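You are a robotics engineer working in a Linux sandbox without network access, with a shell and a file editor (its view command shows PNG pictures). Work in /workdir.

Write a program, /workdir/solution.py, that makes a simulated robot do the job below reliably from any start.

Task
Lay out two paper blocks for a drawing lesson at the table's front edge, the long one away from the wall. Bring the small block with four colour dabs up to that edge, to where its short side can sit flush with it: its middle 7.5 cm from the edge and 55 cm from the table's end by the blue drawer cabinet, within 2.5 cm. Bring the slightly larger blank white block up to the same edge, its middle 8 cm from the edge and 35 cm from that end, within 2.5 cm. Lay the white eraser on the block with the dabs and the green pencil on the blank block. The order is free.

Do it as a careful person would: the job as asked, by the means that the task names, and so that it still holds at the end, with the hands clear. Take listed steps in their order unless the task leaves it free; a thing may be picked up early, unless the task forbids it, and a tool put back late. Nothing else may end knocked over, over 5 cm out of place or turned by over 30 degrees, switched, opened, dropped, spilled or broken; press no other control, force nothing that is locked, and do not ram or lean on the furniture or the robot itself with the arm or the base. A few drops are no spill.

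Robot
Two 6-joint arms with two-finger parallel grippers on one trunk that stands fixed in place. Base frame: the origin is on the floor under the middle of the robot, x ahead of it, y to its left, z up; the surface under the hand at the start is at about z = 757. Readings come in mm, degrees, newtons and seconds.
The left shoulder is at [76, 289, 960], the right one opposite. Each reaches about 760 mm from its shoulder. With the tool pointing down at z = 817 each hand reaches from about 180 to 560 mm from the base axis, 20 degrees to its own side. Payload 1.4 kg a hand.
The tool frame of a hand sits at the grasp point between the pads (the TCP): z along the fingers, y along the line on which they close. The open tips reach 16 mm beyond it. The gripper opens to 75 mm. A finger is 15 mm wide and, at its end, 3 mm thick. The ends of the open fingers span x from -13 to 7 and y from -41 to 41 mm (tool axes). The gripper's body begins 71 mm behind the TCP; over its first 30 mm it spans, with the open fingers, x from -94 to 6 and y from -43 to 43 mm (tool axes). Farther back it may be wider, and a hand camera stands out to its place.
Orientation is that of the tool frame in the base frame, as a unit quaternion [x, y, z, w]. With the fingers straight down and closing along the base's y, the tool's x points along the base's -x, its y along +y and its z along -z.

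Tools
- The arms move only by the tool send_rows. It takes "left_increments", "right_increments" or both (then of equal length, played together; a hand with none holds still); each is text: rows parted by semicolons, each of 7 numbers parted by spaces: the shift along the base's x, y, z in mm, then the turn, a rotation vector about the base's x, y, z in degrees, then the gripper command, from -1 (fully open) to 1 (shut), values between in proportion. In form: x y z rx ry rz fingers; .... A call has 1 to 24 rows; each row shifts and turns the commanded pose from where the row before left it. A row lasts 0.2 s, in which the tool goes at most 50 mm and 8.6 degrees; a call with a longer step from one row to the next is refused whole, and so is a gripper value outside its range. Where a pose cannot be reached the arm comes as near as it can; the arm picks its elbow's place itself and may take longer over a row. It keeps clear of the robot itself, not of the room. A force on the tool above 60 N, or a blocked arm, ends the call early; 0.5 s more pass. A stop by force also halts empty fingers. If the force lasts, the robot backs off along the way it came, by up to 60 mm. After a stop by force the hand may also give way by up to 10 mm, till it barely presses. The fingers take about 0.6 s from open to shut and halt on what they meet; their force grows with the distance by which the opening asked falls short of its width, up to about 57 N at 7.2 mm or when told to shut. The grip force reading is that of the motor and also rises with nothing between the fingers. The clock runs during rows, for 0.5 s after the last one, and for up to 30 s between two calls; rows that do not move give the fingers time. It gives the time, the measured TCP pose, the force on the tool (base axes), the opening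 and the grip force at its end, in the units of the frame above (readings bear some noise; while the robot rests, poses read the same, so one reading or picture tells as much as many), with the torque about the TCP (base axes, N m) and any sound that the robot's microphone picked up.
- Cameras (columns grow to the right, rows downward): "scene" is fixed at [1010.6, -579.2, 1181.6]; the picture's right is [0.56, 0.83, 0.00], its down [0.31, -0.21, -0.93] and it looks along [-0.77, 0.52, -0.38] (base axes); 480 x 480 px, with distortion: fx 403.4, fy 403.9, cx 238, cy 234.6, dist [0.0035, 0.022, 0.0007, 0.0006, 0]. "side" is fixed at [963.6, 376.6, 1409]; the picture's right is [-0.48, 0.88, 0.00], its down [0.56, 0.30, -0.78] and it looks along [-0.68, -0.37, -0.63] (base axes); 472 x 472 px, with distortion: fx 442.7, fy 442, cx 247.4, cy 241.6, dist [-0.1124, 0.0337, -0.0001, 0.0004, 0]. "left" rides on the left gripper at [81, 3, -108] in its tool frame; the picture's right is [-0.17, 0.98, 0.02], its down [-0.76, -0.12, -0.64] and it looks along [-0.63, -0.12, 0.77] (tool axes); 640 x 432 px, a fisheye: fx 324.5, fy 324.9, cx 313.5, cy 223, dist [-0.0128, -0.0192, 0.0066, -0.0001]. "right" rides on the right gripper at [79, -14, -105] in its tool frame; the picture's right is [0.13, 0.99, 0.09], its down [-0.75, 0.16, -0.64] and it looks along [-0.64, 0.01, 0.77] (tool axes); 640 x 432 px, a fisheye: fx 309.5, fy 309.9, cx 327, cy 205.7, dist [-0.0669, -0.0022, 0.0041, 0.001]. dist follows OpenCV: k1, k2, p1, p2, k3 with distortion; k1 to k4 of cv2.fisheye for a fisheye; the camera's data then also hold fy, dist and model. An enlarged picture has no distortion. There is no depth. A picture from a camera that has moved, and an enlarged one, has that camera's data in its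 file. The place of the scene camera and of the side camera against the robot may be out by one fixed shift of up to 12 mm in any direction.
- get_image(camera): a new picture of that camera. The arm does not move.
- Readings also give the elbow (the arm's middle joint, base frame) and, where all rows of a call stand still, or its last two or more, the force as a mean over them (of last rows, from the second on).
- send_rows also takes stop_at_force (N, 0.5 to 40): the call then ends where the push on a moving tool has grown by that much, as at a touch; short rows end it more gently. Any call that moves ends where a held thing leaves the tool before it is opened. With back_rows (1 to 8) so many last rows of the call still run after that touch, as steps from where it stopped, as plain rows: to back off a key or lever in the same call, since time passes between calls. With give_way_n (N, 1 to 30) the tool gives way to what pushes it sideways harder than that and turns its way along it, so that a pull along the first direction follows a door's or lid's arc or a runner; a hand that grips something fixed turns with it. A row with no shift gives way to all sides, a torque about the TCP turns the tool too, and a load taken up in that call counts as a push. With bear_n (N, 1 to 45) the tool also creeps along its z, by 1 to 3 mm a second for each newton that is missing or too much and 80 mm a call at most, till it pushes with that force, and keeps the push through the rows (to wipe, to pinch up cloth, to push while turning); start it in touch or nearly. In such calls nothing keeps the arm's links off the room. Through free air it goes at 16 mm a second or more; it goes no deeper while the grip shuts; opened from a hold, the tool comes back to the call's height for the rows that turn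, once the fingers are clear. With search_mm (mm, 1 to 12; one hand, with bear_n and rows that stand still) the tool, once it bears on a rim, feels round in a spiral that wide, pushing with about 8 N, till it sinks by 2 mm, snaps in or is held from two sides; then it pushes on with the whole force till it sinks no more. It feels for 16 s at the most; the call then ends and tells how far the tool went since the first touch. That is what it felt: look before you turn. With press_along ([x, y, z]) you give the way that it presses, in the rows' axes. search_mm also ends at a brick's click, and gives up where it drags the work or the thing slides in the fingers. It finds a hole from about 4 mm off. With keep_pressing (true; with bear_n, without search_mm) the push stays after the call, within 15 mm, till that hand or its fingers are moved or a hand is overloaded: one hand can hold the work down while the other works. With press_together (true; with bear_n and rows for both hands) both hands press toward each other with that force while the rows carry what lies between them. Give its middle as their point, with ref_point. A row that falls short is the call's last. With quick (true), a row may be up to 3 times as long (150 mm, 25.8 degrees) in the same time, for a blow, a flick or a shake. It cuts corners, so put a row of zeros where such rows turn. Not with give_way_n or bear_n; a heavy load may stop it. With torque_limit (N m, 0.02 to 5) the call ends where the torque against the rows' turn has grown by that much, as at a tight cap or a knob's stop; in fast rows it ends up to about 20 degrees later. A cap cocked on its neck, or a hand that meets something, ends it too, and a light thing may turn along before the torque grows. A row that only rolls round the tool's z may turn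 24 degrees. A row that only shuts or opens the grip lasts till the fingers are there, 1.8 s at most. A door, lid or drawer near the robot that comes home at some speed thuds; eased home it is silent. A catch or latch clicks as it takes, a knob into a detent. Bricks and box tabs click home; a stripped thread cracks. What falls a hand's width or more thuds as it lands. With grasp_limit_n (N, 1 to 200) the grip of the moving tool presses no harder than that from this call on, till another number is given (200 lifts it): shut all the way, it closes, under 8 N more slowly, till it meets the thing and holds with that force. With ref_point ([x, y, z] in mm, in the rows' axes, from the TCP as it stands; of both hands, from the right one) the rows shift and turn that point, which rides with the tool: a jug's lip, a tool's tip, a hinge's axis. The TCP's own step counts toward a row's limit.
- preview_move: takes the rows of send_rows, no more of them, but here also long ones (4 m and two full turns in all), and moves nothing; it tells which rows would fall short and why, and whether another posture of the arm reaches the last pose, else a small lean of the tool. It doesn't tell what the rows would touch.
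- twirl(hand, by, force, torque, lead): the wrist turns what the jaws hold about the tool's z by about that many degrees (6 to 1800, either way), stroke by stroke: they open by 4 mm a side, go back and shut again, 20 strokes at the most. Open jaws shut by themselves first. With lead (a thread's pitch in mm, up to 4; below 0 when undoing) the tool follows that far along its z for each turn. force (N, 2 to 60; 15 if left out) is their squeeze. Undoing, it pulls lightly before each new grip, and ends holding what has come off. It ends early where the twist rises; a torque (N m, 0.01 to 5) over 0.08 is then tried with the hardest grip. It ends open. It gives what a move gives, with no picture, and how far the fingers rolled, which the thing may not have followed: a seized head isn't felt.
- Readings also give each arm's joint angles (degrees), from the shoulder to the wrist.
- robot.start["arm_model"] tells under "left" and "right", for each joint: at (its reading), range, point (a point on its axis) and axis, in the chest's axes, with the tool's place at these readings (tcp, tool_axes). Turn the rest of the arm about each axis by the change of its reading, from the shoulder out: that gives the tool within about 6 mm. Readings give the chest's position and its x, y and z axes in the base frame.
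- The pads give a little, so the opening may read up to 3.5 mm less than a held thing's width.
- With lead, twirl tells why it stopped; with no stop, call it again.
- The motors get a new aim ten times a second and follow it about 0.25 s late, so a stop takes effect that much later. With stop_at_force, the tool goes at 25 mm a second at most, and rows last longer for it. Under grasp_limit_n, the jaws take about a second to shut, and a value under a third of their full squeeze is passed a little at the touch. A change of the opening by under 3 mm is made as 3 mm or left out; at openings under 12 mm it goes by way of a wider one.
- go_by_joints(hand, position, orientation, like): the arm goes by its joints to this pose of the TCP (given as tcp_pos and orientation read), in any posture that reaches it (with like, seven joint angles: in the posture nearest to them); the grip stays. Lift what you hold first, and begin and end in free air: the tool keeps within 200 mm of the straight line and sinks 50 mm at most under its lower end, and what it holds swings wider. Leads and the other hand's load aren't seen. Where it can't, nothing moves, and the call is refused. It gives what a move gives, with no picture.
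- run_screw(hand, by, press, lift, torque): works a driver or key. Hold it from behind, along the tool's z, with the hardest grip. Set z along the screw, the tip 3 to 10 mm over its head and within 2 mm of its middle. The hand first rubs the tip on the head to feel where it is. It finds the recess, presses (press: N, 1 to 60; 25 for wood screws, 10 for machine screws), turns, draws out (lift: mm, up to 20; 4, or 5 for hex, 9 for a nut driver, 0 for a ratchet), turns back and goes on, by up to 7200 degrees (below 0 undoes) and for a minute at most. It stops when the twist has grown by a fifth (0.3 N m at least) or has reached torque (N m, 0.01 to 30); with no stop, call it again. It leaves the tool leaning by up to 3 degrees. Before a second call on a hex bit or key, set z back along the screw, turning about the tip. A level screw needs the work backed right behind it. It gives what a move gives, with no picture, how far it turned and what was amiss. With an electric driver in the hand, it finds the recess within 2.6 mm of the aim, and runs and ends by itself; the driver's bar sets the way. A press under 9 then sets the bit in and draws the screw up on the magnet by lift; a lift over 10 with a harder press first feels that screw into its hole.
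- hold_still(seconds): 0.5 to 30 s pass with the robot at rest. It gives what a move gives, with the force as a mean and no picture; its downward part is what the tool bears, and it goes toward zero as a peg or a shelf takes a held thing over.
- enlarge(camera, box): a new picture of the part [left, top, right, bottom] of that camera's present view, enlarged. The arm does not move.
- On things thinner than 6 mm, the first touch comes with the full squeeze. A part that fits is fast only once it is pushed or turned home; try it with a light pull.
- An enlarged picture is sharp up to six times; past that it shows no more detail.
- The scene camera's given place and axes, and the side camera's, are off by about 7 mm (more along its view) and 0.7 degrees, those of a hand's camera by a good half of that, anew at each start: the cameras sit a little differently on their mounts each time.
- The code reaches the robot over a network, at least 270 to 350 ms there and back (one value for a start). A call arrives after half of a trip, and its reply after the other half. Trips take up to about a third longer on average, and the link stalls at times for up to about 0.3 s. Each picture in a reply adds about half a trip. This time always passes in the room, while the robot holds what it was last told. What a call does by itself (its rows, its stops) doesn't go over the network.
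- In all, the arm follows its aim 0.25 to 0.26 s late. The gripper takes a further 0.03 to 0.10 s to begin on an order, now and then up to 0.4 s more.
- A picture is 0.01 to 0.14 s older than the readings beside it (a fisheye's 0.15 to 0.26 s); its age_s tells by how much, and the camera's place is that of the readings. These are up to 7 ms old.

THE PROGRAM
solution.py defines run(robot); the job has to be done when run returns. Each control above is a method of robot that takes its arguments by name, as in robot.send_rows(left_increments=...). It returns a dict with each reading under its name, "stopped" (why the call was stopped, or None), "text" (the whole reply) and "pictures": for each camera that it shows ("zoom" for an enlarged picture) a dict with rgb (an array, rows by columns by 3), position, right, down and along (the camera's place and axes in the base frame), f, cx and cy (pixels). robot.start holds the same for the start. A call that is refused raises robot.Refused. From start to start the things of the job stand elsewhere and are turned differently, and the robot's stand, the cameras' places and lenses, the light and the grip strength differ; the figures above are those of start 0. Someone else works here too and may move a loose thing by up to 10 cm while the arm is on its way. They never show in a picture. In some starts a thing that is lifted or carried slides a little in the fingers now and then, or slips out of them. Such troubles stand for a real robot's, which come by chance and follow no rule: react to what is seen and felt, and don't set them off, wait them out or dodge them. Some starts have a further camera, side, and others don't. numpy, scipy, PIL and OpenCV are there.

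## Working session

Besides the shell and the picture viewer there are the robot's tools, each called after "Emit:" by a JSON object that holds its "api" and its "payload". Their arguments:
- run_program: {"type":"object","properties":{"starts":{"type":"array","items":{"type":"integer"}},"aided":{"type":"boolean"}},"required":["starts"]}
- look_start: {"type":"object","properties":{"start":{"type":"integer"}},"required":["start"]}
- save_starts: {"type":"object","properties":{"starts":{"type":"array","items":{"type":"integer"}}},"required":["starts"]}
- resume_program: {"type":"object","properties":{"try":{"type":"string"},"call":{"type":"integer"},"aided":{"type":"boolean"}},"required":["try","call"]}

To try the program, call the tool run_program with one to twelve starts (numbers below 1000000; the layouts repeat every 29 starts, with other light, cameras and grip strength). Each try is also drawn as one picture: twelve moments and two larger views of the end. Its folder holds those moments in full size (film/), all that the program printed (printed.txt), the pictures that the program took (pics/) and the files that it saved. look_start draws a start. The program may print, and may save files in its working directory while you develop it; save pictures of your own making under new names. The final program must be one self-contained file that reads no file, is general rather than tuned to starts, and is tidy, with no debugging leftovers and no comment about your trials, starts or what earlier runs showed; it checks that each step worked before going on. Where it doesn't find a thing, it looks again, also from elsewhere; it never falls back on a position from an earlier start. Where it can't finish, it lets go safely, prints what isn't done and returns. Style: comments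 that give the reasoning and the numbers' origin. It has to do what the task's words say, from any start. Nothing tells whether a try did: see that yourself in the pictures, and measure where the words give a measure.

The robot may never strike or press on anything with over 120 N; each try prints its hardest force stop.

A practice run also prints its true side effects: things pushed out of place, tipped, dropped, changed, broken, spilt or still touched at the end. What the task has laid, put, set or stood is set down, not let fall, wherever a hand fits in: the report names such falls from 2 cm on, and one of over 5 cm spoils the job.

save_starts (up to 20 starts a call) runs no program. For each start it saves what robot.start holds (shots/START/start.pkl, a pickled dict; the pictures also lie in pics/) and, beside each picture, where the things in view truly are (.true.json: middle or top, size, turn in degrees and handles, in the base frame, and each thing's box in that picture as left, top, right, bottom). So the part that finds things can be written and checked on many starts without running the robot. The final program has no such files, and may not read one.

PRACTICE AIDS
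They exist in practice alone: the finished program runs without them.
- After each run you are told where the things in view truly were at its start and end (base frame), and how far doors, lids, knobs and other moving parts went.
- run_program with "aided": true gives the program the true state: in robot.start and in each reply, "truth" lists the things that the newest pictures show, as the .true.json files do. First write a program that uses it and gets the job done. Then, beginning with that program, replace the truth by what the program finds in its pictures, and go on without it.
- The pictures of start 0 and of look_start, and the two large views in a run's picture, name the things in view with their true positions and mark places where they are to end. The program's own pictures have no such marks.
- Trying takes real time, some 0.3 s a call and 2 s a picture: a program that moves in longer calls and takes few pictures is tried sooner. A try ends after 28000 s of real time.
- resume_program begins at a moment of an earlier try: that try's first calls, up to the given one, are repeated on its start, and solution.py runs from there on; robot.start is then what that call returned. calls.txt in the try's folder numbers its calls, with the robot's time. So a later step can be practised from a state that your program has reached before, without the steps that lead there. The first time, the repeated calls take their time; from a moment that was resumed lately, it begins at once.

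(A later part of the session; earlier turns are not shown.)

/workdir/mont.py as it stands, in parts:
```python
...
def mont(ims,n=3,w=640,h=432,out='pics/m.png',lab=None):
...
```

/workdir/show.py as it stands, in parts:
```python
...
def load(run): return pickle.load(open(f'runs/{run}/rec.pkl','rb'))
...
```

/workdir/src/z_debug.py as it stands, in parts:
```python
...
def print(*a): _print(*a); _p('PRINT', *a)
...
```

View /workdir/runs/007_start9/film.png

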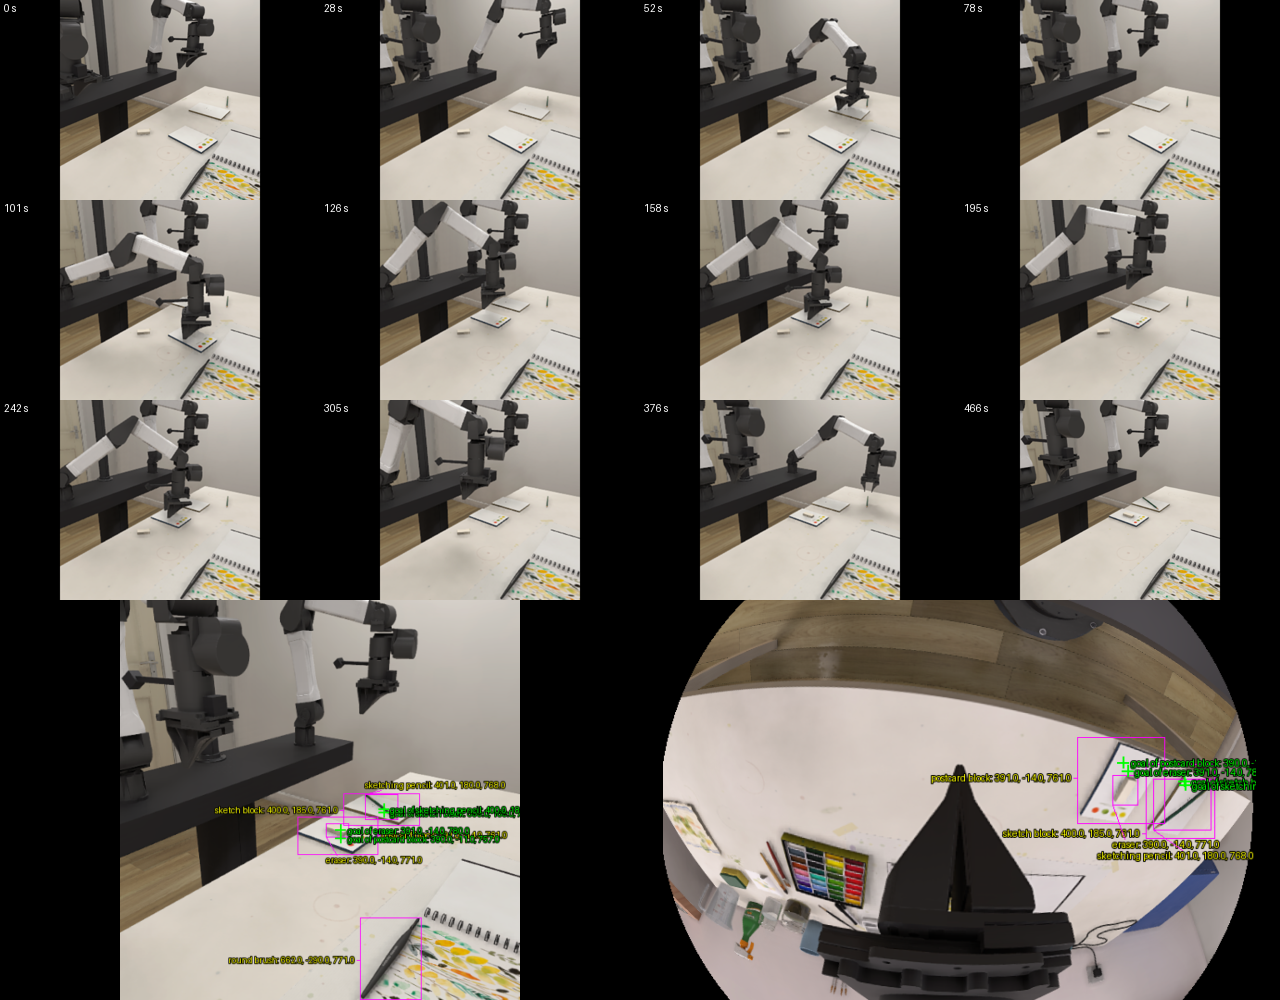

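```bash
cd /workdir && export OMP_NUM_THREADS=1 OPENBLAS_NUM_THREADS=1; for s in 14 16 25; do echo == $s; grep -E "PIC|saw bla|TOUCHED" runs/007_start$s/out.txt | cut -c1-100 | head -23 | tail -21; done; grep PIC runs/007_start9/out.txt | awk '{printf "%s ",$2}'
```

```text
== 14
      saw blank block (555 51 2.5) table (243 -491 1.3) 3
   PIC 7 left edges [0, 1] table (303 534 0.9) 760.7 dq [-0.1 -0.2 -0.1 -1.9 -0.9 -1.4]
      saw blank block (552 46 2.1) table (243 -490 1.4) 3
   PIC 10 right edges [0, 1] table (307 529 -0.3) 762.0 dq [ 0.   0.3  0.1  1.4  1.7 -0.3]
      saw blank block (547 37 0.8) table (243 -491 1.4) 4
   PIC 12 right edges [0, 1] table (311 531 -0.8) 755.4 dq [-0.3 -0.1 -0.2  2.5  2.5 -0.2]
      saw blank block (546 35 0.4) table (243 -492 1.4) 2
   PIC 14 right edges [0, 1] table (312 532 -1.0) 755.9 dq [-0.4 -0.3 -0.2  3.1  2.7 -0.2]
      saw blank block (548 37 0.3) table (244 -494 1.3) 4
   PIC 16 right edges [0, 1] table (312 534 -1.0) 755.6 dq [-0.6  0.1 -0.1  2.8  2.6 -0.3]
      saw blank block (548 37 0.3) table (244 -495 1.3) 4
  TOUCHED [ 0.5  0.4 13.1] lean 24
   PIC 25 right edges [1] table (312 536 -1.0) 754.3 dq [-0.9  0.3 -0.   2.6  2.5 -0.5]
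      saw blank block (549 37 0.3) table (245 -496 1.3) 4
   PIC 45 right edges [1] table (313 536 -1.0) 753.3 dq [-1.   0.4  0.1  2.4  2.5 -0.7]
      saw blank block (382 164 -0.6) table (76 -371 0.3) 2
   PIC 51 right edges [1] table (312 536 -0.9) 753.3 dq [-1.   0.4  0.1  2.5  2.6 -0.7]
      saw blank block (411 182 -7.1) table (105 -353 -6.1) 4
   PIC 57 right edges [1] table (313 536 -1.0) 753.3 dq [-1.   0.4  0.1  2.5  2.6 -0.7]
      saw blank block (384 185 -3.7) table (77 -350 -2.8) 4
   PIC 64 left edges [0, 1] table (313 536 -1.0) 753.1 dq [ 0.6  0.2  0.1 -2.4 -0.8 -2.4]
== 16
      saw blank block (545 218 -21.9) table (238 -293 -19.2) 4
   PIC 7 left edges [0, 1] table (317 521 -2.2) 762.5 dq [ 0.1 -0.1  0.1  1.3  2.5  1.7]
      saw blank block (545 218 -21.3) table (238 -293 -19.1) 4
   PIC 10 right edges [0, 1] table (321 517 -2.8) 762.3 dq [ 0.4 -0.  -0.1 -0.6 -0.5 -2.1]
   PIC 12 right edges [0, 1] table (321 515 -2.9) 763.8 dq [ 0.5  0.1  0.2 -0.8 -0.3 -2.1]
      saw blank block (545 211 -21.7) table (239 -293 -19.0) 3
   PIC 15 left edges [1] table (321 516 -2.8) 763.1 dq [ 0.6  0.1 -0.   1.3  2.5  1.7]
      saw blank block (546 212 -21.8) table (239 -294 -19.0) 4
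   PIC 17 left edges [1] table (322 517 -2.8) 762.7 dq [ 0.5  0.1 -0.   1.4  2.5  1.6]
      saw blank block (546 212 -21.8) table (240 -294 -19.0) 4
  TOUCHED [ 1.8  0.2 -7. ] lean 3
   PIC 29 left edges [1] table (321 518 -2.8) 762.3 dq [ 0.5  0.1 -0.   1.4  2.6  1.7]
   PIC 35 left edges [1] table (321 518 -2.8) 762.3 dq [ 0.5  0.1 -0.   1.4  2.6  1.7]
   PIC 37 left edges [1] table (321 518 -2.8) 762.3 dq [ 0.5  0.1 -0.   1.4  2.6  1.7]
   PIC 39 left edges [1] table (322 517 -2.8) 762.3 dq [ 0.5  0.1 -0.1  1.4  2.6  1.7]
   PIC 41 left edges [1] table (322 518 -2.8) 762.4 dq [ 0.5  0.1 -0.1  1.5  2.6  1.7]
   PIC 43 left edges [1] table (322 518 -2.8) 762.4 dq [ 0.5  0.1 -0.1  1.5  2.6  1.7]
      saw blank block (634 186 -21.8) table (329 -316 -19.0) 4
   PIC 45 left edges [1] table (322 518 -2.8) 762.6 dq [ 0.5  0.1 -0.1  1.6  2.6  1.7]
      saw blank block (634 186 -21.9) table (328 -316 -19.1) 4
  TOUCHED [2.3 0.1 3.6] lean 21
== 25
   PIC 7 left edges [0, 1] table (306 486 -3.5) 760.3 dq [-0.1  0.2  0.2  2.3 -2.7  0.1]
   PIC 10 right edges [0, 1] table (301 492 -1.6) 760.1 dq [ 0.4 -0.4 -0.1 -1.  -0.6 -3.4]
   PIC 12 right edges [0, 1] table (300 490 -1.4) 763.5 dq [ 1.  -0.4  0.  -1.2 -0.3 -3.2]
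   PIC 15 left edges [1] table (300 490 -1.3) 765.8 dq [-1.5  0.4  0.1  2.2 -2.4  0.8]
   PIC 17 left edges [0, 1] table (299 490 -1.2) 765.9 dq [-1.5  0.4  0.1  2.3 -2.4  0.8]
      saw blank block (532 -4 -11.2) table (243 -489 -10.0) 4
   PIC 19 left edges [1] table (299 490 -1.3) 765.0 dq [-1.6  0.2  0.1  2.4 -2.5  0.7]
   PIC 21 left edges [0, 1] table (299 490 -1.2) 764.9 dq [-1.6  0.3  0.1  2.5 -2.5  0.7]
      saw blank block (532 -5 -11.2) table (244 -489 -10.0) 4
   PIC 24 right edges [0, 1] table (299 490 -1.2) 765.0 dq [ 1.  -0.1  0.1 -1.7 -0.5 -3.5]
      saw blank block (532 -3 -11.1) table (244 -490 -9.9) 4
   PIC 26 right edges [0, 1] table (298 489 -1.1) 765.2 dq [ 0.9 -0.   0.1 -1.7 -0.4 -3.7]
      saw blank block (532 -3 -10.9) table (244 -489 -9.8) 4
   PIC 28 right edges [] table (298 490 -1.1) 765.2 dq [ 1.   0.   0.1 -1.7 -0.4 -3.6]
      saw blank block (532 -3 -10.9) table (244 -488 -9.8) 4
  TOUCHED [1.4 2.1 0. ] lean 15
   PIC 39 right edges [] table (298 489 -1.1) 765.3 dq [ 0.9  0.1  0.1 -1.7 -0.3 -3.7]
      saw blank block (532 -4 -10.9) table (244 -488 -9.8) 3
   PIC 59 right edges [0] table (297 489 -1.0) 765.3 dq [ 0.9  0.1  0.1 -1.7 -0.3 -3.8]
      saw blank block (372 132 -4.7) table (81 -355 -3.7) 3
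   PIC 64 right edges [] table (297 488 -1.0) 765.6 dq [ 0.9  0.2  0.  -1.6 -0.2 -3.9]
3 5 7 10 12 15 17 19 21 31 44 51 54 56 58 67 85 92 94 105 111 116 118 129 135 140 142 153 159 165 167 178 184 189 191 202 209 214 216 218 253 256 258 269 298 300 303 305 308 
```

```bash
cd /workdir && export OMP_NUM_THREADS=1 OPENBLAS_NUM_THREADS=1; python3 show.py 007_start9:10,12,54,105 007_start14:12,25,45,51 007_start16:29,35,37,39,41,43,45 007_start25:15
```

```text
(no output)
```

View /workdir/pics/m.png

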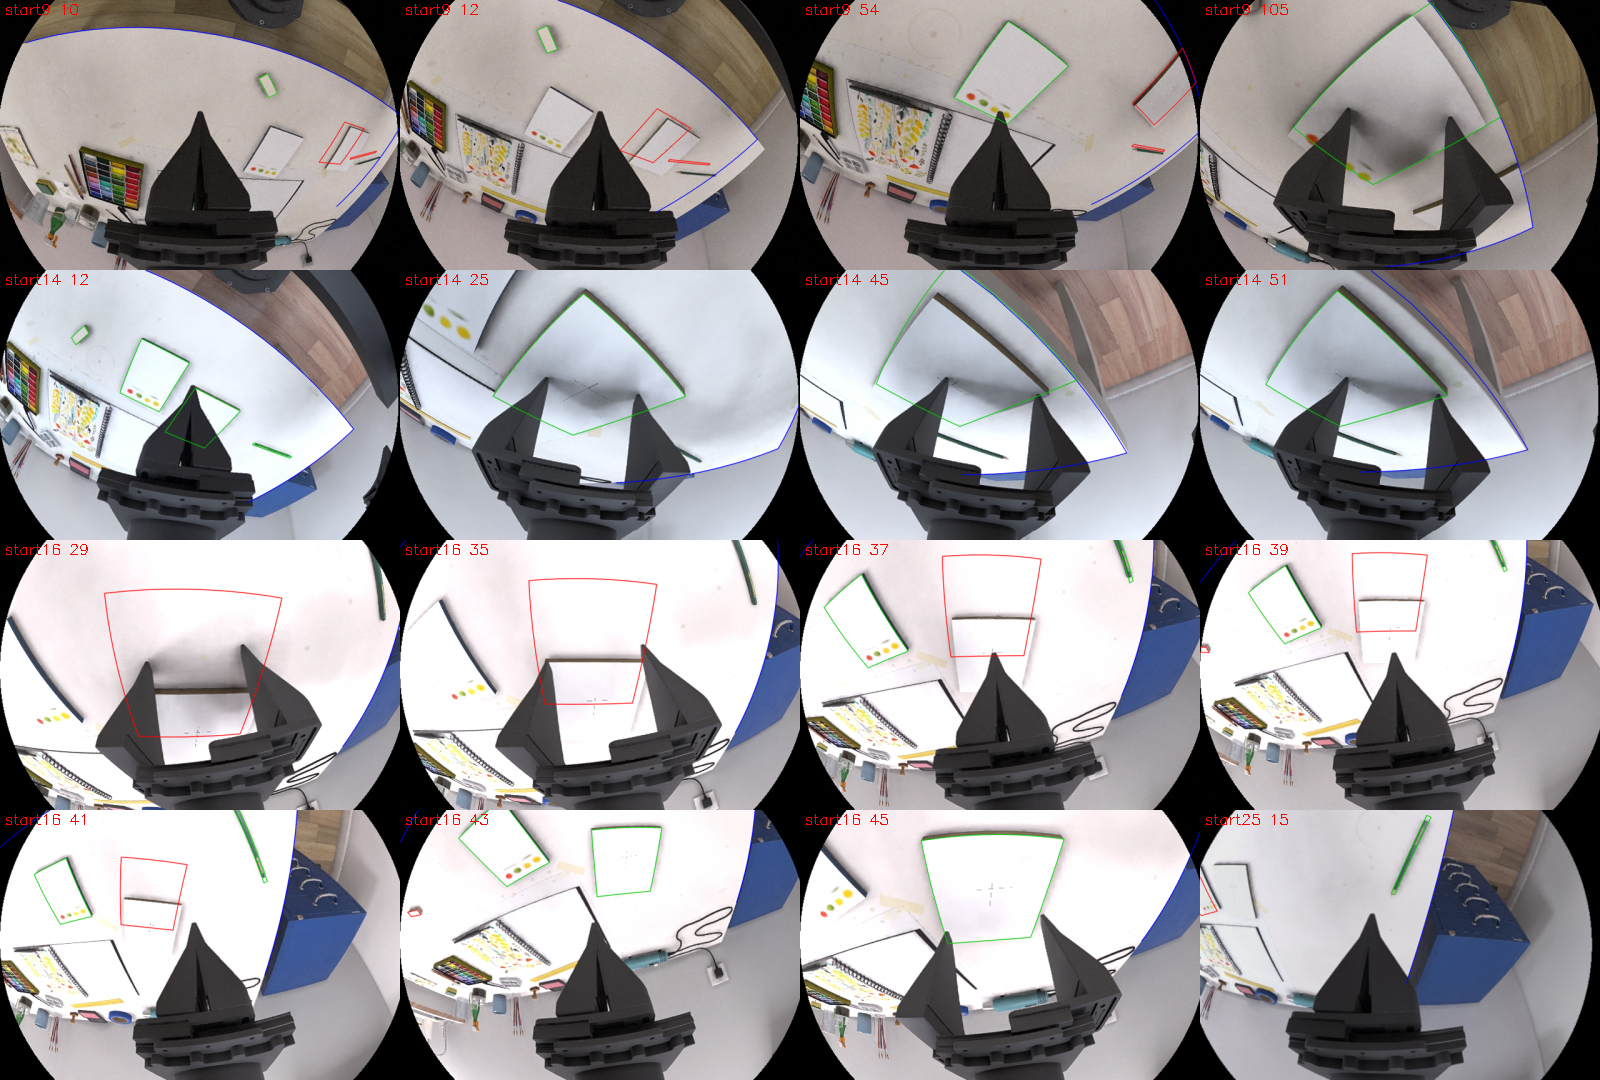

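```bash
cd /workdir && export OMP_NUM_THREADS=1 OPENBLAS_NUM_THREADS=1; python3 - <<'E'
from show import *
import glob
X=[]
for f in glob.glob('shots/*/start.pkl'):
    st=pickle.load(open(f,'rb'))
    for h in ('left','right'):
        rgb=st['pictures'][h]['rgb']; g=rgb.mean(2); b=g>.75*np.percentile(g,90)
        X.append((np.mean(rgb[b].min(1)>=251),np.median(rgb[b],0),f[6:-10]+h,rgb))
X.sort(key=lambda x:-x[0]-x[1].min()/1e4)
for x in X[:8]: print(round(x[0],2),x[1],x[2])
D=sorted(X,key=lambda x:x[1].mean())[:2]; print([x[1:3] for x in D])
mont.mont([x[3][...,::-1].copy() for x in X[:6]+D],4,400,270,lab=[x[2] for x in X[:6]+D])
E
```

```text
0.63 [254. 254. 254.] 16left
0.29 [255. 246. 246.] 22right
0.25 [242. 248. 249.] 58left
0.13 [241. 249. 254.] 14right
0.05 [242. 248. 230.] 1002left
0.03 [229. 229. 251.] 1002right
0.02 [230. 229. 235.] 1000right
0.01 [241. 221. 226.] 11left
[(array([165., 158., 167.]), '29right'), (array([169., 169., 188.]), '12left')]
```

View /workdir/pics/m.png

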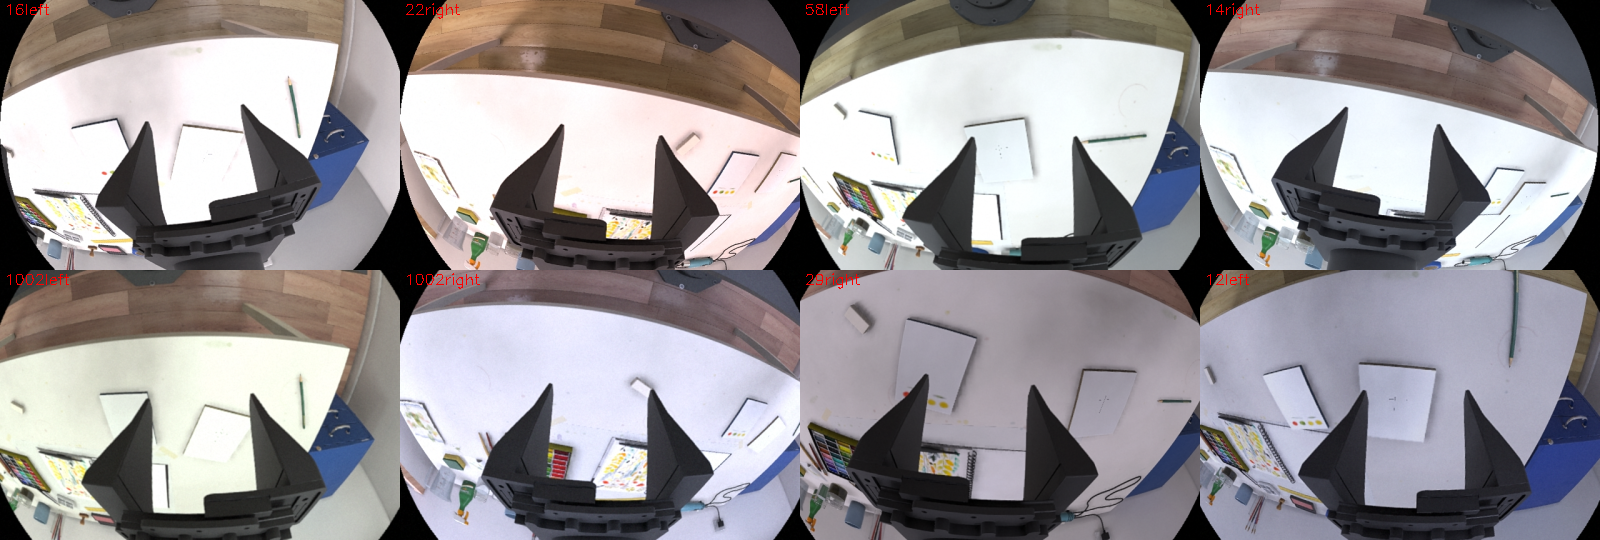

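```bash
cd /workdir && cat build.sh && cat src/a_head.py src/b_vision.py
```

```text
#!/bin/bash
# usage: build.sh [final]
cd /workdir; python3 - "$1" <<'P'
import sys
s='\n\n\n'.join(open(f'src/{n}.py').read().strip('\n') for n in('a_head','b_vision','c_world','d_hand','e_job'))+'\n'
open('clean.py','w').write(s)
open('solution.py','w').write(s+('' if sys.argv[1]=='final' else open('src/z_debug.py').read()))
P
python3 -m py_compile solution.py; awk 'length>100{print FILENAME": "FNR": too long"}' clean.py; wc -l clean.py
"""Lay out two paper blocks at the table's front edge, with an eraser and a pencil on them.

The blocks are wider than the jaws, so each is slid under two spread fingertips. The eraser and
the pencil are then picked up and set down on them. The arms are soft and read some degrees
wrong, so heights are found by touch, and all hand pictures go into one least-squares fit of
the table, the blocks and each arm's errors. Lengths are in mm, angles in degrees.
"""
from collections import namedtuple

import cv2
import numpy as np
from scipy.ndimage import gaussian_filter, map_coordinates
from scipy.spatial.transform import Rotation

BLANK, DABBED, ERASER, PENCIL = "blank block", "dabbed block", "eraser", "pencil"
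BLOCKS = (BLANK, DABBED)
# Nominal length, width and height; the fit lets the blocks differ by some percent.
SIZE = {BLANK: (160, 120, 8), DABBED: (148, 105, 8), ERASER: (50, 21, 12), PENCIL: (171, 8, 7)}
PENCIL_GREEN = 153  # its length without the sharpened point
# From the task, in table axes: x from the front edge inward, y from the cabinet end to the left.
GOAL = {BLANK: (80, -350), DABBED: (75, -550)}
LIES_ON = {PENCIL: BLANK, ERASER: DABBED}

FINGERTIP = np.array([0.0, 0.0, 16.0])  # from the TCP, tool axes
FULL_GAP = 75.0
POINTING_DOWN = np.diag([-1.0, 1.0, -1.0])
UP = np.array([0.0, 0.0, 1.0])

Place = namedtuple("Place", "xy yaw")  # a thing's middle and the direction of its long side


class Unfinished(Exception):
    """A step cannot be done."""


# ---------------------------------------------------------------------------------- geometry

def unit(v):
    return v / np.maximum(np.linalg.norm(v, axis=-1, keepdims=True), 1e-12)


def distance(a, b):
    return float(np.linalg.norm(np.subtract(a, b)))


def wrap(angle, period=180.0):
    return (angle + period / 2) % period - period / 2


def turn(vector):
    return Rotation.from_rotvec(vector, degrees=True).as_matrix()


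def turn_between(start, end):
    return Rotation.from_matrix(end @ start.T).as_rotvec(degrees=True)


def axes(yaw):
    """Rows: the direction of this yaw and the one to its left."""
    c, s = np.cos(np.radians(yaw)), np.sin(np.radians(yaw))
    return np.array([[c, s], [-s, c]])


def heading(v):
    return np.degrees(np.arctan2(v[..., 1], v[..., 0]))


def to_base(place, local):
    return place.xy + np.asarray(local, float) @ axes(place.yaw)


def to_local(place, xy):
    return (np.asarray(xy, float) - place.xy) @ axes(place.yaw).T


def at_height(xy, z):
    return np.concatenate([xy, np.full(np.shape(xy)[:-1] + (1,), float(z))], axis=-1)


def sides(place, size):
    """A rectangle's four sides as pairs of points, each with the inside to its left."""
    corners = to_base(place, np.array([[1, 1], [-1, 1], [-1, -1], [1, -1]]) * size[:2] / 2)
    return np.stack([corners, np.roll(corners, -1, axis=0)], axis=1)


def outside_by(place, size, xy):
    """How far points lie outside a rectangle; below 0 inside it."""
    return (np.abs(to_local(place, xy)) - np.array(size[:2]) / 2).max(axis=-1)


def area_points(place, size, spacing):
    steps = [np.linspace(-extent / 2, extent / 2, int(extent / spacing) + 2) for extent in size[:2]]
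    return to_base(place, np.stack(np.meshgrid(*steps), axis=-1).reshape(-1, 2))


def alike(place, other, shift, angle):
    return (other is not None and distance(place.xy, other.xy) < shift
            and abs(wrap(place.yaw - other.yaw)) < angle)


class Chain:
    """One arm's kinematics, from the model that the robot gives."""

    def __init__(self, start, side):
        model = start["arm_model"][side]
        chest, chest_axes = np.array(start["chest position"]), np.array(start["chest axes"])
        self.real = np.linalg.norm(model["axis"], axis=1) > 0  # one listed joint is a dummy
        self.rest = np.array(model["at"])[self.real]
        self.limits = np.array(model["range"])[self.real].T
        self.points = chest + np.array(model["point"])[self.real] @ chest_axes
        self.axes = unit(np.array(model["axis"])[self.real] @ chest_axes)
        self.tcp = chest + np.array(model["tcp"]) @ chest_axes
        self.tool = (np.array(model["tool_axes"]) @ chest_axes).T

    def forward(self, joints):
        """The TCP, the tool's axes, and their change per degree of each joint."""
        rot, shift, lines = np.eye(3), np.zeros(3), []
        steps = turn(self.axes * (joints - self.rest)[:, None])
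        for axis, point, step in zip(self.axes, self.points, steps):
            lines.append((rot @ axis, rot @ point + shift))
            shift = shift + rot @ (point - step @ point)
            rot = rot @ step
        tcp = rot @ self.tcp + shift
        axis, point = np.swapaxes(lines, 0, 1)
        return tcp, rot @ self.tool, np.hstack([np.radians(np.cross(axis, tcp - point)), axis]).T

    def inverse(self, tcp, rot, offsets, margin):
        """Readings, at least margin from their limits, that with offsets give a pose; or None."""
        joints = self.rest
        for _ in range(30):
            now, now_rot, jacobian = self.forward(joints + offsets)
            error = np.r_[tcp - now, turn_between(now_rot, rot)]
            if np.abs(error).max() < 0.1:
                return joints
            step = np.linalg.solve(jacobian.T @ jacobian + 0.01 * np.eye(6), jacobian.T @ error)
            step *= min(1.0, 20 / np.abs(step).max())  # short steps keep the elbow up
            joints = np.clip(joints + step, self.limits[0] + margin, self.limits[1] - margin)
        return None


# ---------------------------------------------------------------------------------- pictures

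def disc(radius):
    return cv2.getStructuringElement(cv2.MORPH_ELLIPSE, (2 * radius + 1, 2 * radius + 1))


def gripper_parts(gap):
    """Convex pieces, in tool axes, that cover the gripper in its own camera's picture."""
    parts = [[(x, y, z) for x in (-94, 6) for y in (-45, 45) for z in (-66, -130)]]
    tip = [(x, y, 16) for x in (-4, 4) for y in (0, 5)]
    neck = [(x, y, -8) for x in (-12, 6) for y in (0, 11)]
    root = [(6, 0, -66), (-7, 40, -52), (-40, 0, -66), (-40, 48, -66)]
    for sign in (1, -1):
        for piece in (tip + neck, neck + root):
            parts.append([(x, sign * (gap / 2 + y), z) for x, y, z in piece])
    return [np.array(part, float) for part in parts]


class Picture:
    """A hand camera's fisheye picture, with its edge points as rays in the camera's axes."""

    def __init__(self, data, side, reading):
        self.side = side
        self.focal = np.array([data["f"], data["fy"]])
        self.centre = np.array([data["cx"], data["cy"]])
        self.lens = np.r_[np.asarray(data["dist"])[::-1], 1.0]
        self.joints = np.array(reading[f"{side}_joint angles"])
        tool = Rotation.from_quat(reading[f"{side}_orientation"]).as_matrix()
        self.given_position = np.array(data["position"], float)
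        self.given_axes = np.array([data["right"], data["down"], data["along"]], float).T
        self.position, self.axes = self.given_position, self.given_axes  # set by the fit

        rgb = cv2.GaussianBlur(np.asarray(data["rgb"], np.float32), (0, 0), 1.0)
        self.free = self._free_area(rgb, np.array(reading[f"{side}_tcp_pos"]), tool,
                                    reading[f"{side}_finger_gap"])
        # The table is the bulk of what is bright; dividing by it removes light and colour cast.
        grey = rgb.mean(axis=2)
        bright = self.free & (grey > 0.75 * np.percentile(grey[self.free], 90))
        self.colour = rgb / np.median(rgb[bright], axis=0)
        self._find_edges(bright)

    def _free_area(self, rgb, tcp, tool, gap):
        """Pixels that show neither the gripper nor the black rim round the lens's circle."""
        rows, columns = np.indices(rgb.shape[:2])
        radius = np.hypot(columns - self.centre[0], rows - self.centre[1])
        hidden = (radius > radius[rgb.max(axis=2) > 50].max() - 2).astype(np.uint8)
        for part in gripper_parts(gap):
            outline = cv2.convexHull(self.pixels(tcp + part @ tool.T).astype(np.int32))
            cv2.fillConvexPoly(hidden, outline, 1)
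        return cv2.dilate(hidden, disc(9)) == 0  # 9 px: the mount's 4 mm at the fingertips

    def _find_edges(self, bright):
        # Paper is bluer than the table and the floor; green helps where blue is overexposed.
        level = np.log(0.4 * self.colour[..., 1] + 0.6 * self.colour[..., 2] + 0.3)
        du, dv = (cv2.Sobel(level, cv2.CV_32F, *order) / 8 for order in ((1, 0), (0, 1)))
        slope = np.hypot(du, dv)
        floor = max(0.003, 2.2 * np.median(slope[bright]))  # above the grain
        ridge = cv2.Canny((du * 1e4).astype(np.int16), (dv * 1e4).astype(np.int16),
                          floor * 1e4, floor * 1.6e4, L2gradient=True)
        sharp = slope - cv2.blur(slope, (9, 9)) > 0.4 * floor  # unlike the hand's soft shadow
        v, u = np.nonzero((ridge > 0) & self.free & (sharp | (slope > 0.03)))
        pixel = np.c_[u, v].astype(float)
        to_bright = unit(np.c_[du[v, u], dv[v, u]])
        self.strength = slope[v, u]
        before, after = (map_coordinates(slope, (pixel + step * to_bright).T[::-1], order=1,
                                         mode="nearest") for step in (-1, 1))
        bend = np.maximum(2 * self.strength - before - after, 1e-6)
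        pixel += np.clip((after - before) / (2 * bend), -0.7, 0.7)[:, None] * to_bright
        self.edge_rays = self.rays(pixel)
        self.edge_rays_along = self.rays(pixel + to_bright[:, ::-1] * (-1, 1))
        # The table's top is wide and bright; its front face is a dimmer, narrow strip.
        top = cv2.morphologyEx(((self.colour.min(axis=2) > 0.7) & (slope < 0.03)).astype(np.uint8),
                               cv2.MORPH_OPEN, disc(6))
        self.bounds_top = self.sample(top, pixel + 6 * to_bright) > 0

    def rays(self, pixel):
        flat = (pixel - self.centre) / self.focal
        bent = np.linalg.norm(flat, axis=-1, keepdims=True)
        angle = bent
        for _ in range(8):
            angle = bent / np.polyval(self.lens, angle ** 2)
        return np.concatenate([unit(flat) * np.sin(angle), np.cos(angle)], axis=-1)

    def pixels(self, points):
        ray = unit((points - self.position) @ self.axes)
        angle = np.minimum(np.arccos(np.clip(ray[..., 2:], -1, 1)), 1.5)  # beyond: out of view
        bent = angle * np.polyval(self.lens, angle ** 2)
        return self.centre + self.focal * unit(ray[..., :2]) * bent

    def on_plane(self, rays, z):
        """Where rays meet the level plane at z; those that miss it end far away."""
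        way = rays @ self.axes.T
        length = (self.position[2] - z) / np.maximum(-way[..., 2:], 0.02)
        return self.position[:2] + way[..., :2] * length

    def edges_on_plane(self, z):
        """The edge points at z, and their directions with the brighter side to the left."""
        points = self.on_plane(self.edge_rays, z)
        return points, unit(self.on_plane(self.edge_rays_along, z) - points)

    @staticmethod
    def sample(image, pixel):
        """The image's values at pixels; 0 beyond its borders."""
        u, v = np.moveaxis(np.rint(pixel).astype(int), -1, 0)
        within = (u >= 0) & (v >= 0) & (u < image.shape[1]) & (v < image.shape[0])
        values = image[v * within, u * within]
        return values * (within if image.ndim == 2 else within[..., None])

    def shows(self, xy, z):
        return self.sample(self.free, self.pixels(at_height(xy, z)))

    def colours(self, xy, z):
        """The colours at those of the points that are in view."""
        return self.sample(self.colour, self.pixels(at_height(xy[self.shows(xy, z)], z)))

    def slant(self, xy, z):
        """How far from straight down a point is seen."""
        return np.degrees(np.arctan2(distance(xy, self.position[:2]), self.position[2] - z))


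def find_line(picture, segment, z, reach, slant, allowed=True):
    """The best straight edge within reach and slant of a segment, bright side to its left.

    Gives the rays to its two ends and its number of edge points, or None.
    """
    points, directions = picture.edges_on_plane(z)
    frame = Place(segment[0], heading(segment[1] - segment[0]))
    along, across = to_local(frame, points).T
    near = (allowed & (np.abs(across) < reach) & (along > 0) & (along < distance(*segment))
            & (np.abs(wrap(heading(directions) - frame.yaw, 360)) < slant + 20))
    if near.sum() < 12:
        return None
    rays, points, along = picture.edge_rays[near], points[near], along[near]
    # The rays to a straight edge lie in one plane, however wrong the camera's pose is.
    first, second = np.random.default_rng(0).integers(len(rays), size=(2, 300))
    fair = ((np.abs(wrap(heading(points[first] - points[second]) - frame.yaw)) < slant)
            & (first != second))
    if not fair.any():
        return None
    planes = unit(np.cross(rays[first[fair]], rays[second[fair]]))
    members = np.abs(planes @ rays.T) * picture.focal[0] < 1.0
    best = members[np.argmax(members @ np.sqrt(picture.strength[near]))]
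    if best.sum() < 12:
        return None
    plane = np.linalg.svd(rays[best], full_matrices=False)[2][2]
    ordered = rays[best][np.argsort(along[best])]
    ends = ordered[[len(ordered) // 8, -1 - len(ordered) // 8]]
    return unit(ends - np.outer(ends @ plane, plane)), int(best.sum())


def on_table(table, xy):
    """Whether points are on the front part of the table, which the arms can reach."""
    inward, leftward = np.moveaxis(to_local(table, xy), -1, 0)
    return (inward > -10) & (inward < 400) & (leftward > -1150) & (leftward < 10)


def find_rectangles(picture, size, z, cell, known, table):
    """The five best places on the table of a bright rectangle with its top at z.

    Gives (score, place) pairs. An outline seen whole scores 1, a hidden part adds nothing, and
    a missing edge or one that runs on past a corner takes from the score.
    """
    half, rim = int((picture.position[2] - z + 150) / cell), int(size[0] / cell) + 2
    steps = np.arange(-half - rim, half + rim + 1) * cell
    grid = picture.position[:2] + np.stack(np.meshgrid(steps, steps, indexing="ij"), axis=-1)
    yaws = np.linspace(-90, 90, int(1.2 * size[0] / cell), endpoint=False)
    in_view = picture.shows(grid, z).astype(np.float32)
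    points, directions = picture.edges_on_plane(z)
    index = np.rint((points - grid[0, 0]) / cell).astype(int)
    # The floor's grain would match anything; the table's own edge runs on past a flush block.
    usable = (((index >= 0) & (index < in_view.shape)).all(axis=1)
              & (picture.bounds_top | (to_local(table, points)[:, 0] > 0)))
    index, headings = index[usable], heading(directions[usable])
    clear_of_edge = to_local(table, grid)[..., 0] > 14

    def edge_map(direction):
        hits = np.zeros_like(in_view)
        hits[tuple(index[np.abs(wrap(headings - direction, 360)) < 18].T)] = 1
        return cv2.dilate(hits, np.ones((3, 3))) * in_view

    def total(image, side, shares):
        offsets = np.rint((side[0] + np.outer(shares, side[1] - side[0])) / cell).astype(int) + rim
        return sum(image[i:i + 2 * half + 1, j:j + 2 * half + 1] for i, j in offsets)

    scores = []
    for yaw in yaws:
        score = 0
        for side in sides(Place(np.zeros(2), yaw), size):
            hits = edge_map(heading(side[1] - side[0]))
            score += total(1.5 * hits - 0.5 * in_view, side, np.linspace(0.12, 0.88, 10)) / 40
            score -= total(hits * clear_of_edge, side, (-0.3, -0.22, 1.22, 1.3)) / 25
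        scores.append(score)
    scores, grid, found = np.array(scores), grid[rim:-rim, rim:-rim], []
    # The widened edges give each peak a flat top; smoothing finds its middle.
    smooth = gaussian_filter(scores, 1.0, mode=("wrap", "nearest", "nearest"))
    if known:  # a head start, so that a half hidden thing is not crowded out
        smooth[:, np.linalg.norm(grid - known.xy, axis=-1) < 25] += 0.15
    off_table = ~on_table(table, grid)
    smooth[:, off_table] = scores[:, off_table] = -1
    for _ in range(5):
        peak = np.unravel_index(np.argmax(smooth), smooth.shape)
        found.append((float(scores[peak]), Place(grid[peak[1:]], float(yaws[peak[0]]))))
        smooth[:, np.linalg.norm(grid - grid[peak[1:]], axis=-1) < 0.6 * size[1]] = -1
    return found


def find_blocks(picture, name, z, known, table):
    """Likely places of a block with its top at z, the best first.

    Where the block is known to be, a part of its outline will do. Anywhere else it must show
    well enough to tell it from the other block and from the open sketchbook.
    """
    for score, place in find_rectangles(picture, SIZE[name], z, 4.0, known, table):
        inner = area_points(place, np.subtract(SIZE[name], 16), 3)
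        red, _, blue = picture.colours(inner, z).T
        if score < 0.25 or len(red) == 0 or np.median(blue) < 0.4:
            continue
        # The red and yellow dabs cover about 3 % of the top; a painted page has far more.
        painted = np.mean((blue < 0.8 * red) & (red > 0.75 * np.median(red)))
        if name == DABBED:
            clear = score > 0.5 and 0.008 < painted < 0.08
        else:
            clear = score > 0.62 and painted < 0.008 and len(red) > 0.88 * len(inner)
        if alike(place, known, 30, 20) or (clear and picture.slant(place.xy, z) < 55):
            yield place


def find_eraser(picture, z, known, table):
    """The place of the best whitish box on the surface at z, flat or on its side; or None."""
    length, width, height = SIZE[ERASER]
    found = []
    for size, handicap in (((length, width, height), 0.0), ((length, height, width), 0.15)):
        level = z + size[2]
        for score, place in find_rectangles(picture, size, level, 2.0, known, table):
            points = area_points(place, np.add(size, 70), 2)
            out = outside_by(place, size, points)
            top, rim, around = (picture.colours(points[zone], level)
                                for zone in (out < -3, (out > 1) & (out < 6), out > 20))
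            if min(len(top), len(rim), len(around)) == 0 or picture.slant(place.xy, z) > 60:
                continue
            ground = np.median(around, axis=0)
            red, _, blue = np.median(top, axis=0) / ground
            plain = np.mean(around.min(axis=1) > np.maximum(0.8 * around.max(axis=1), 0.45))
            # Unlike a stain or a piece of tape, it has shaded sides.
            raised = np.percentile(rim.mean(axis=1), 20) < 0.85 * ground.mean()
            creamy = blue < 0.985 * red
            merit = score - handicap + 0.15 * creamy + 0.2 * alike(place, known, 25, 25)
            if merit > 0.72 and raised and plain > 0.72 and blue > max(0.55, 0.85 * red):
                found.append((merit, place))
    return max(found, key=lambda entry: entry[0])[1] if found else None


def find_pencil(picture, z, known, table):
    """The place of a thin green rod on the surface at z, or None."""
    z += SIZE[PENCIL][2] / 2
    red, green, blue = np.moveaxis(picture.colour, -1, 0)
    mask = picture.free & (green > 1.1 * red + 0.015) & (green > 1.01 * blue) & (green < 0.75)
    v, u = np.nonzero(mask)
    points = picture.on_plane(picture.rays(np.c_[u, v]), z)
    labels = cv2.connectedComponents(cv2.dilate(mask.astype(np.uint8), disc(2)))[1][v, u]
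    found = []
    for label in np.flatnonzero(np.bincount(labels) >= 60):
        blob = points[labels == label]
        middle = blob.mean(axis=0)
        rod = Place(middle, heading(np.linalg.svd(blob - middle, full_matrices=False)[2][0]))
        along, across = to_local(rod, blob).T
        if (across.std() > 4.5 or np.ptp(along) < 40 or not on_table(table, middle)
                or picture.slant(middle, z) > 65):
            continue
        # The lettering breaks the green, so the rod is followed as far as it is dark.
        steps = np.arange(-180, 181, 2.0)
        strip = to_base(rod, np.stack(np.meshgrid(steps, np.arange(-10, 11)), axis=-1))
        shade = picture.sample(red, picture.pixels(at_height(strip, z)))
        in_view = picture.shows(strip[10], z)
        dark = in_view & (shade[6:15].min(axis=0) < 0.62 * shade.max(axis=0))
        breaks = np.r_[steps[0], steps[~dark], steps[-1]]
        ends = np.array([breaks[breaks < along.min()].max(initial=steps[0]),
                         breaks[breaks > along.max()].min(initial=steps[-1])])
        # An end counts only where the picture goes on beyond it.
        seen = picture.shows(to_base(rod, np.c_[ends + (-4, 4), (0, 0)]), z)
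        expected = (known is not None and abs(to_local(rod, known.xy)[1]) < 25
                    and abs(wrap(rod.yaw - known.yaw)) < 20
                    and ends[0] - 20 < to_local(rod, known.xy)[0] < ends[1] + 20)
        if (0.75 if seen.all() else 0.5) < np.ptp(ends) / PENCIL_GREEN < 1.25 and seen.any():
            shift = (ends + (PENCIL_GREEN / 2, -PENCIL_GREEN / 2))[seen].mean()
        elif expected:
            shift = to_local(rod, known.xy)[0]
        else:
            continue
        found.append((len(along), Place(to_base(rod, (shift, 0)), wrap(rod.yaw))))
    return max(found, key=lambda entry: entry[0])[1] if found else None
```

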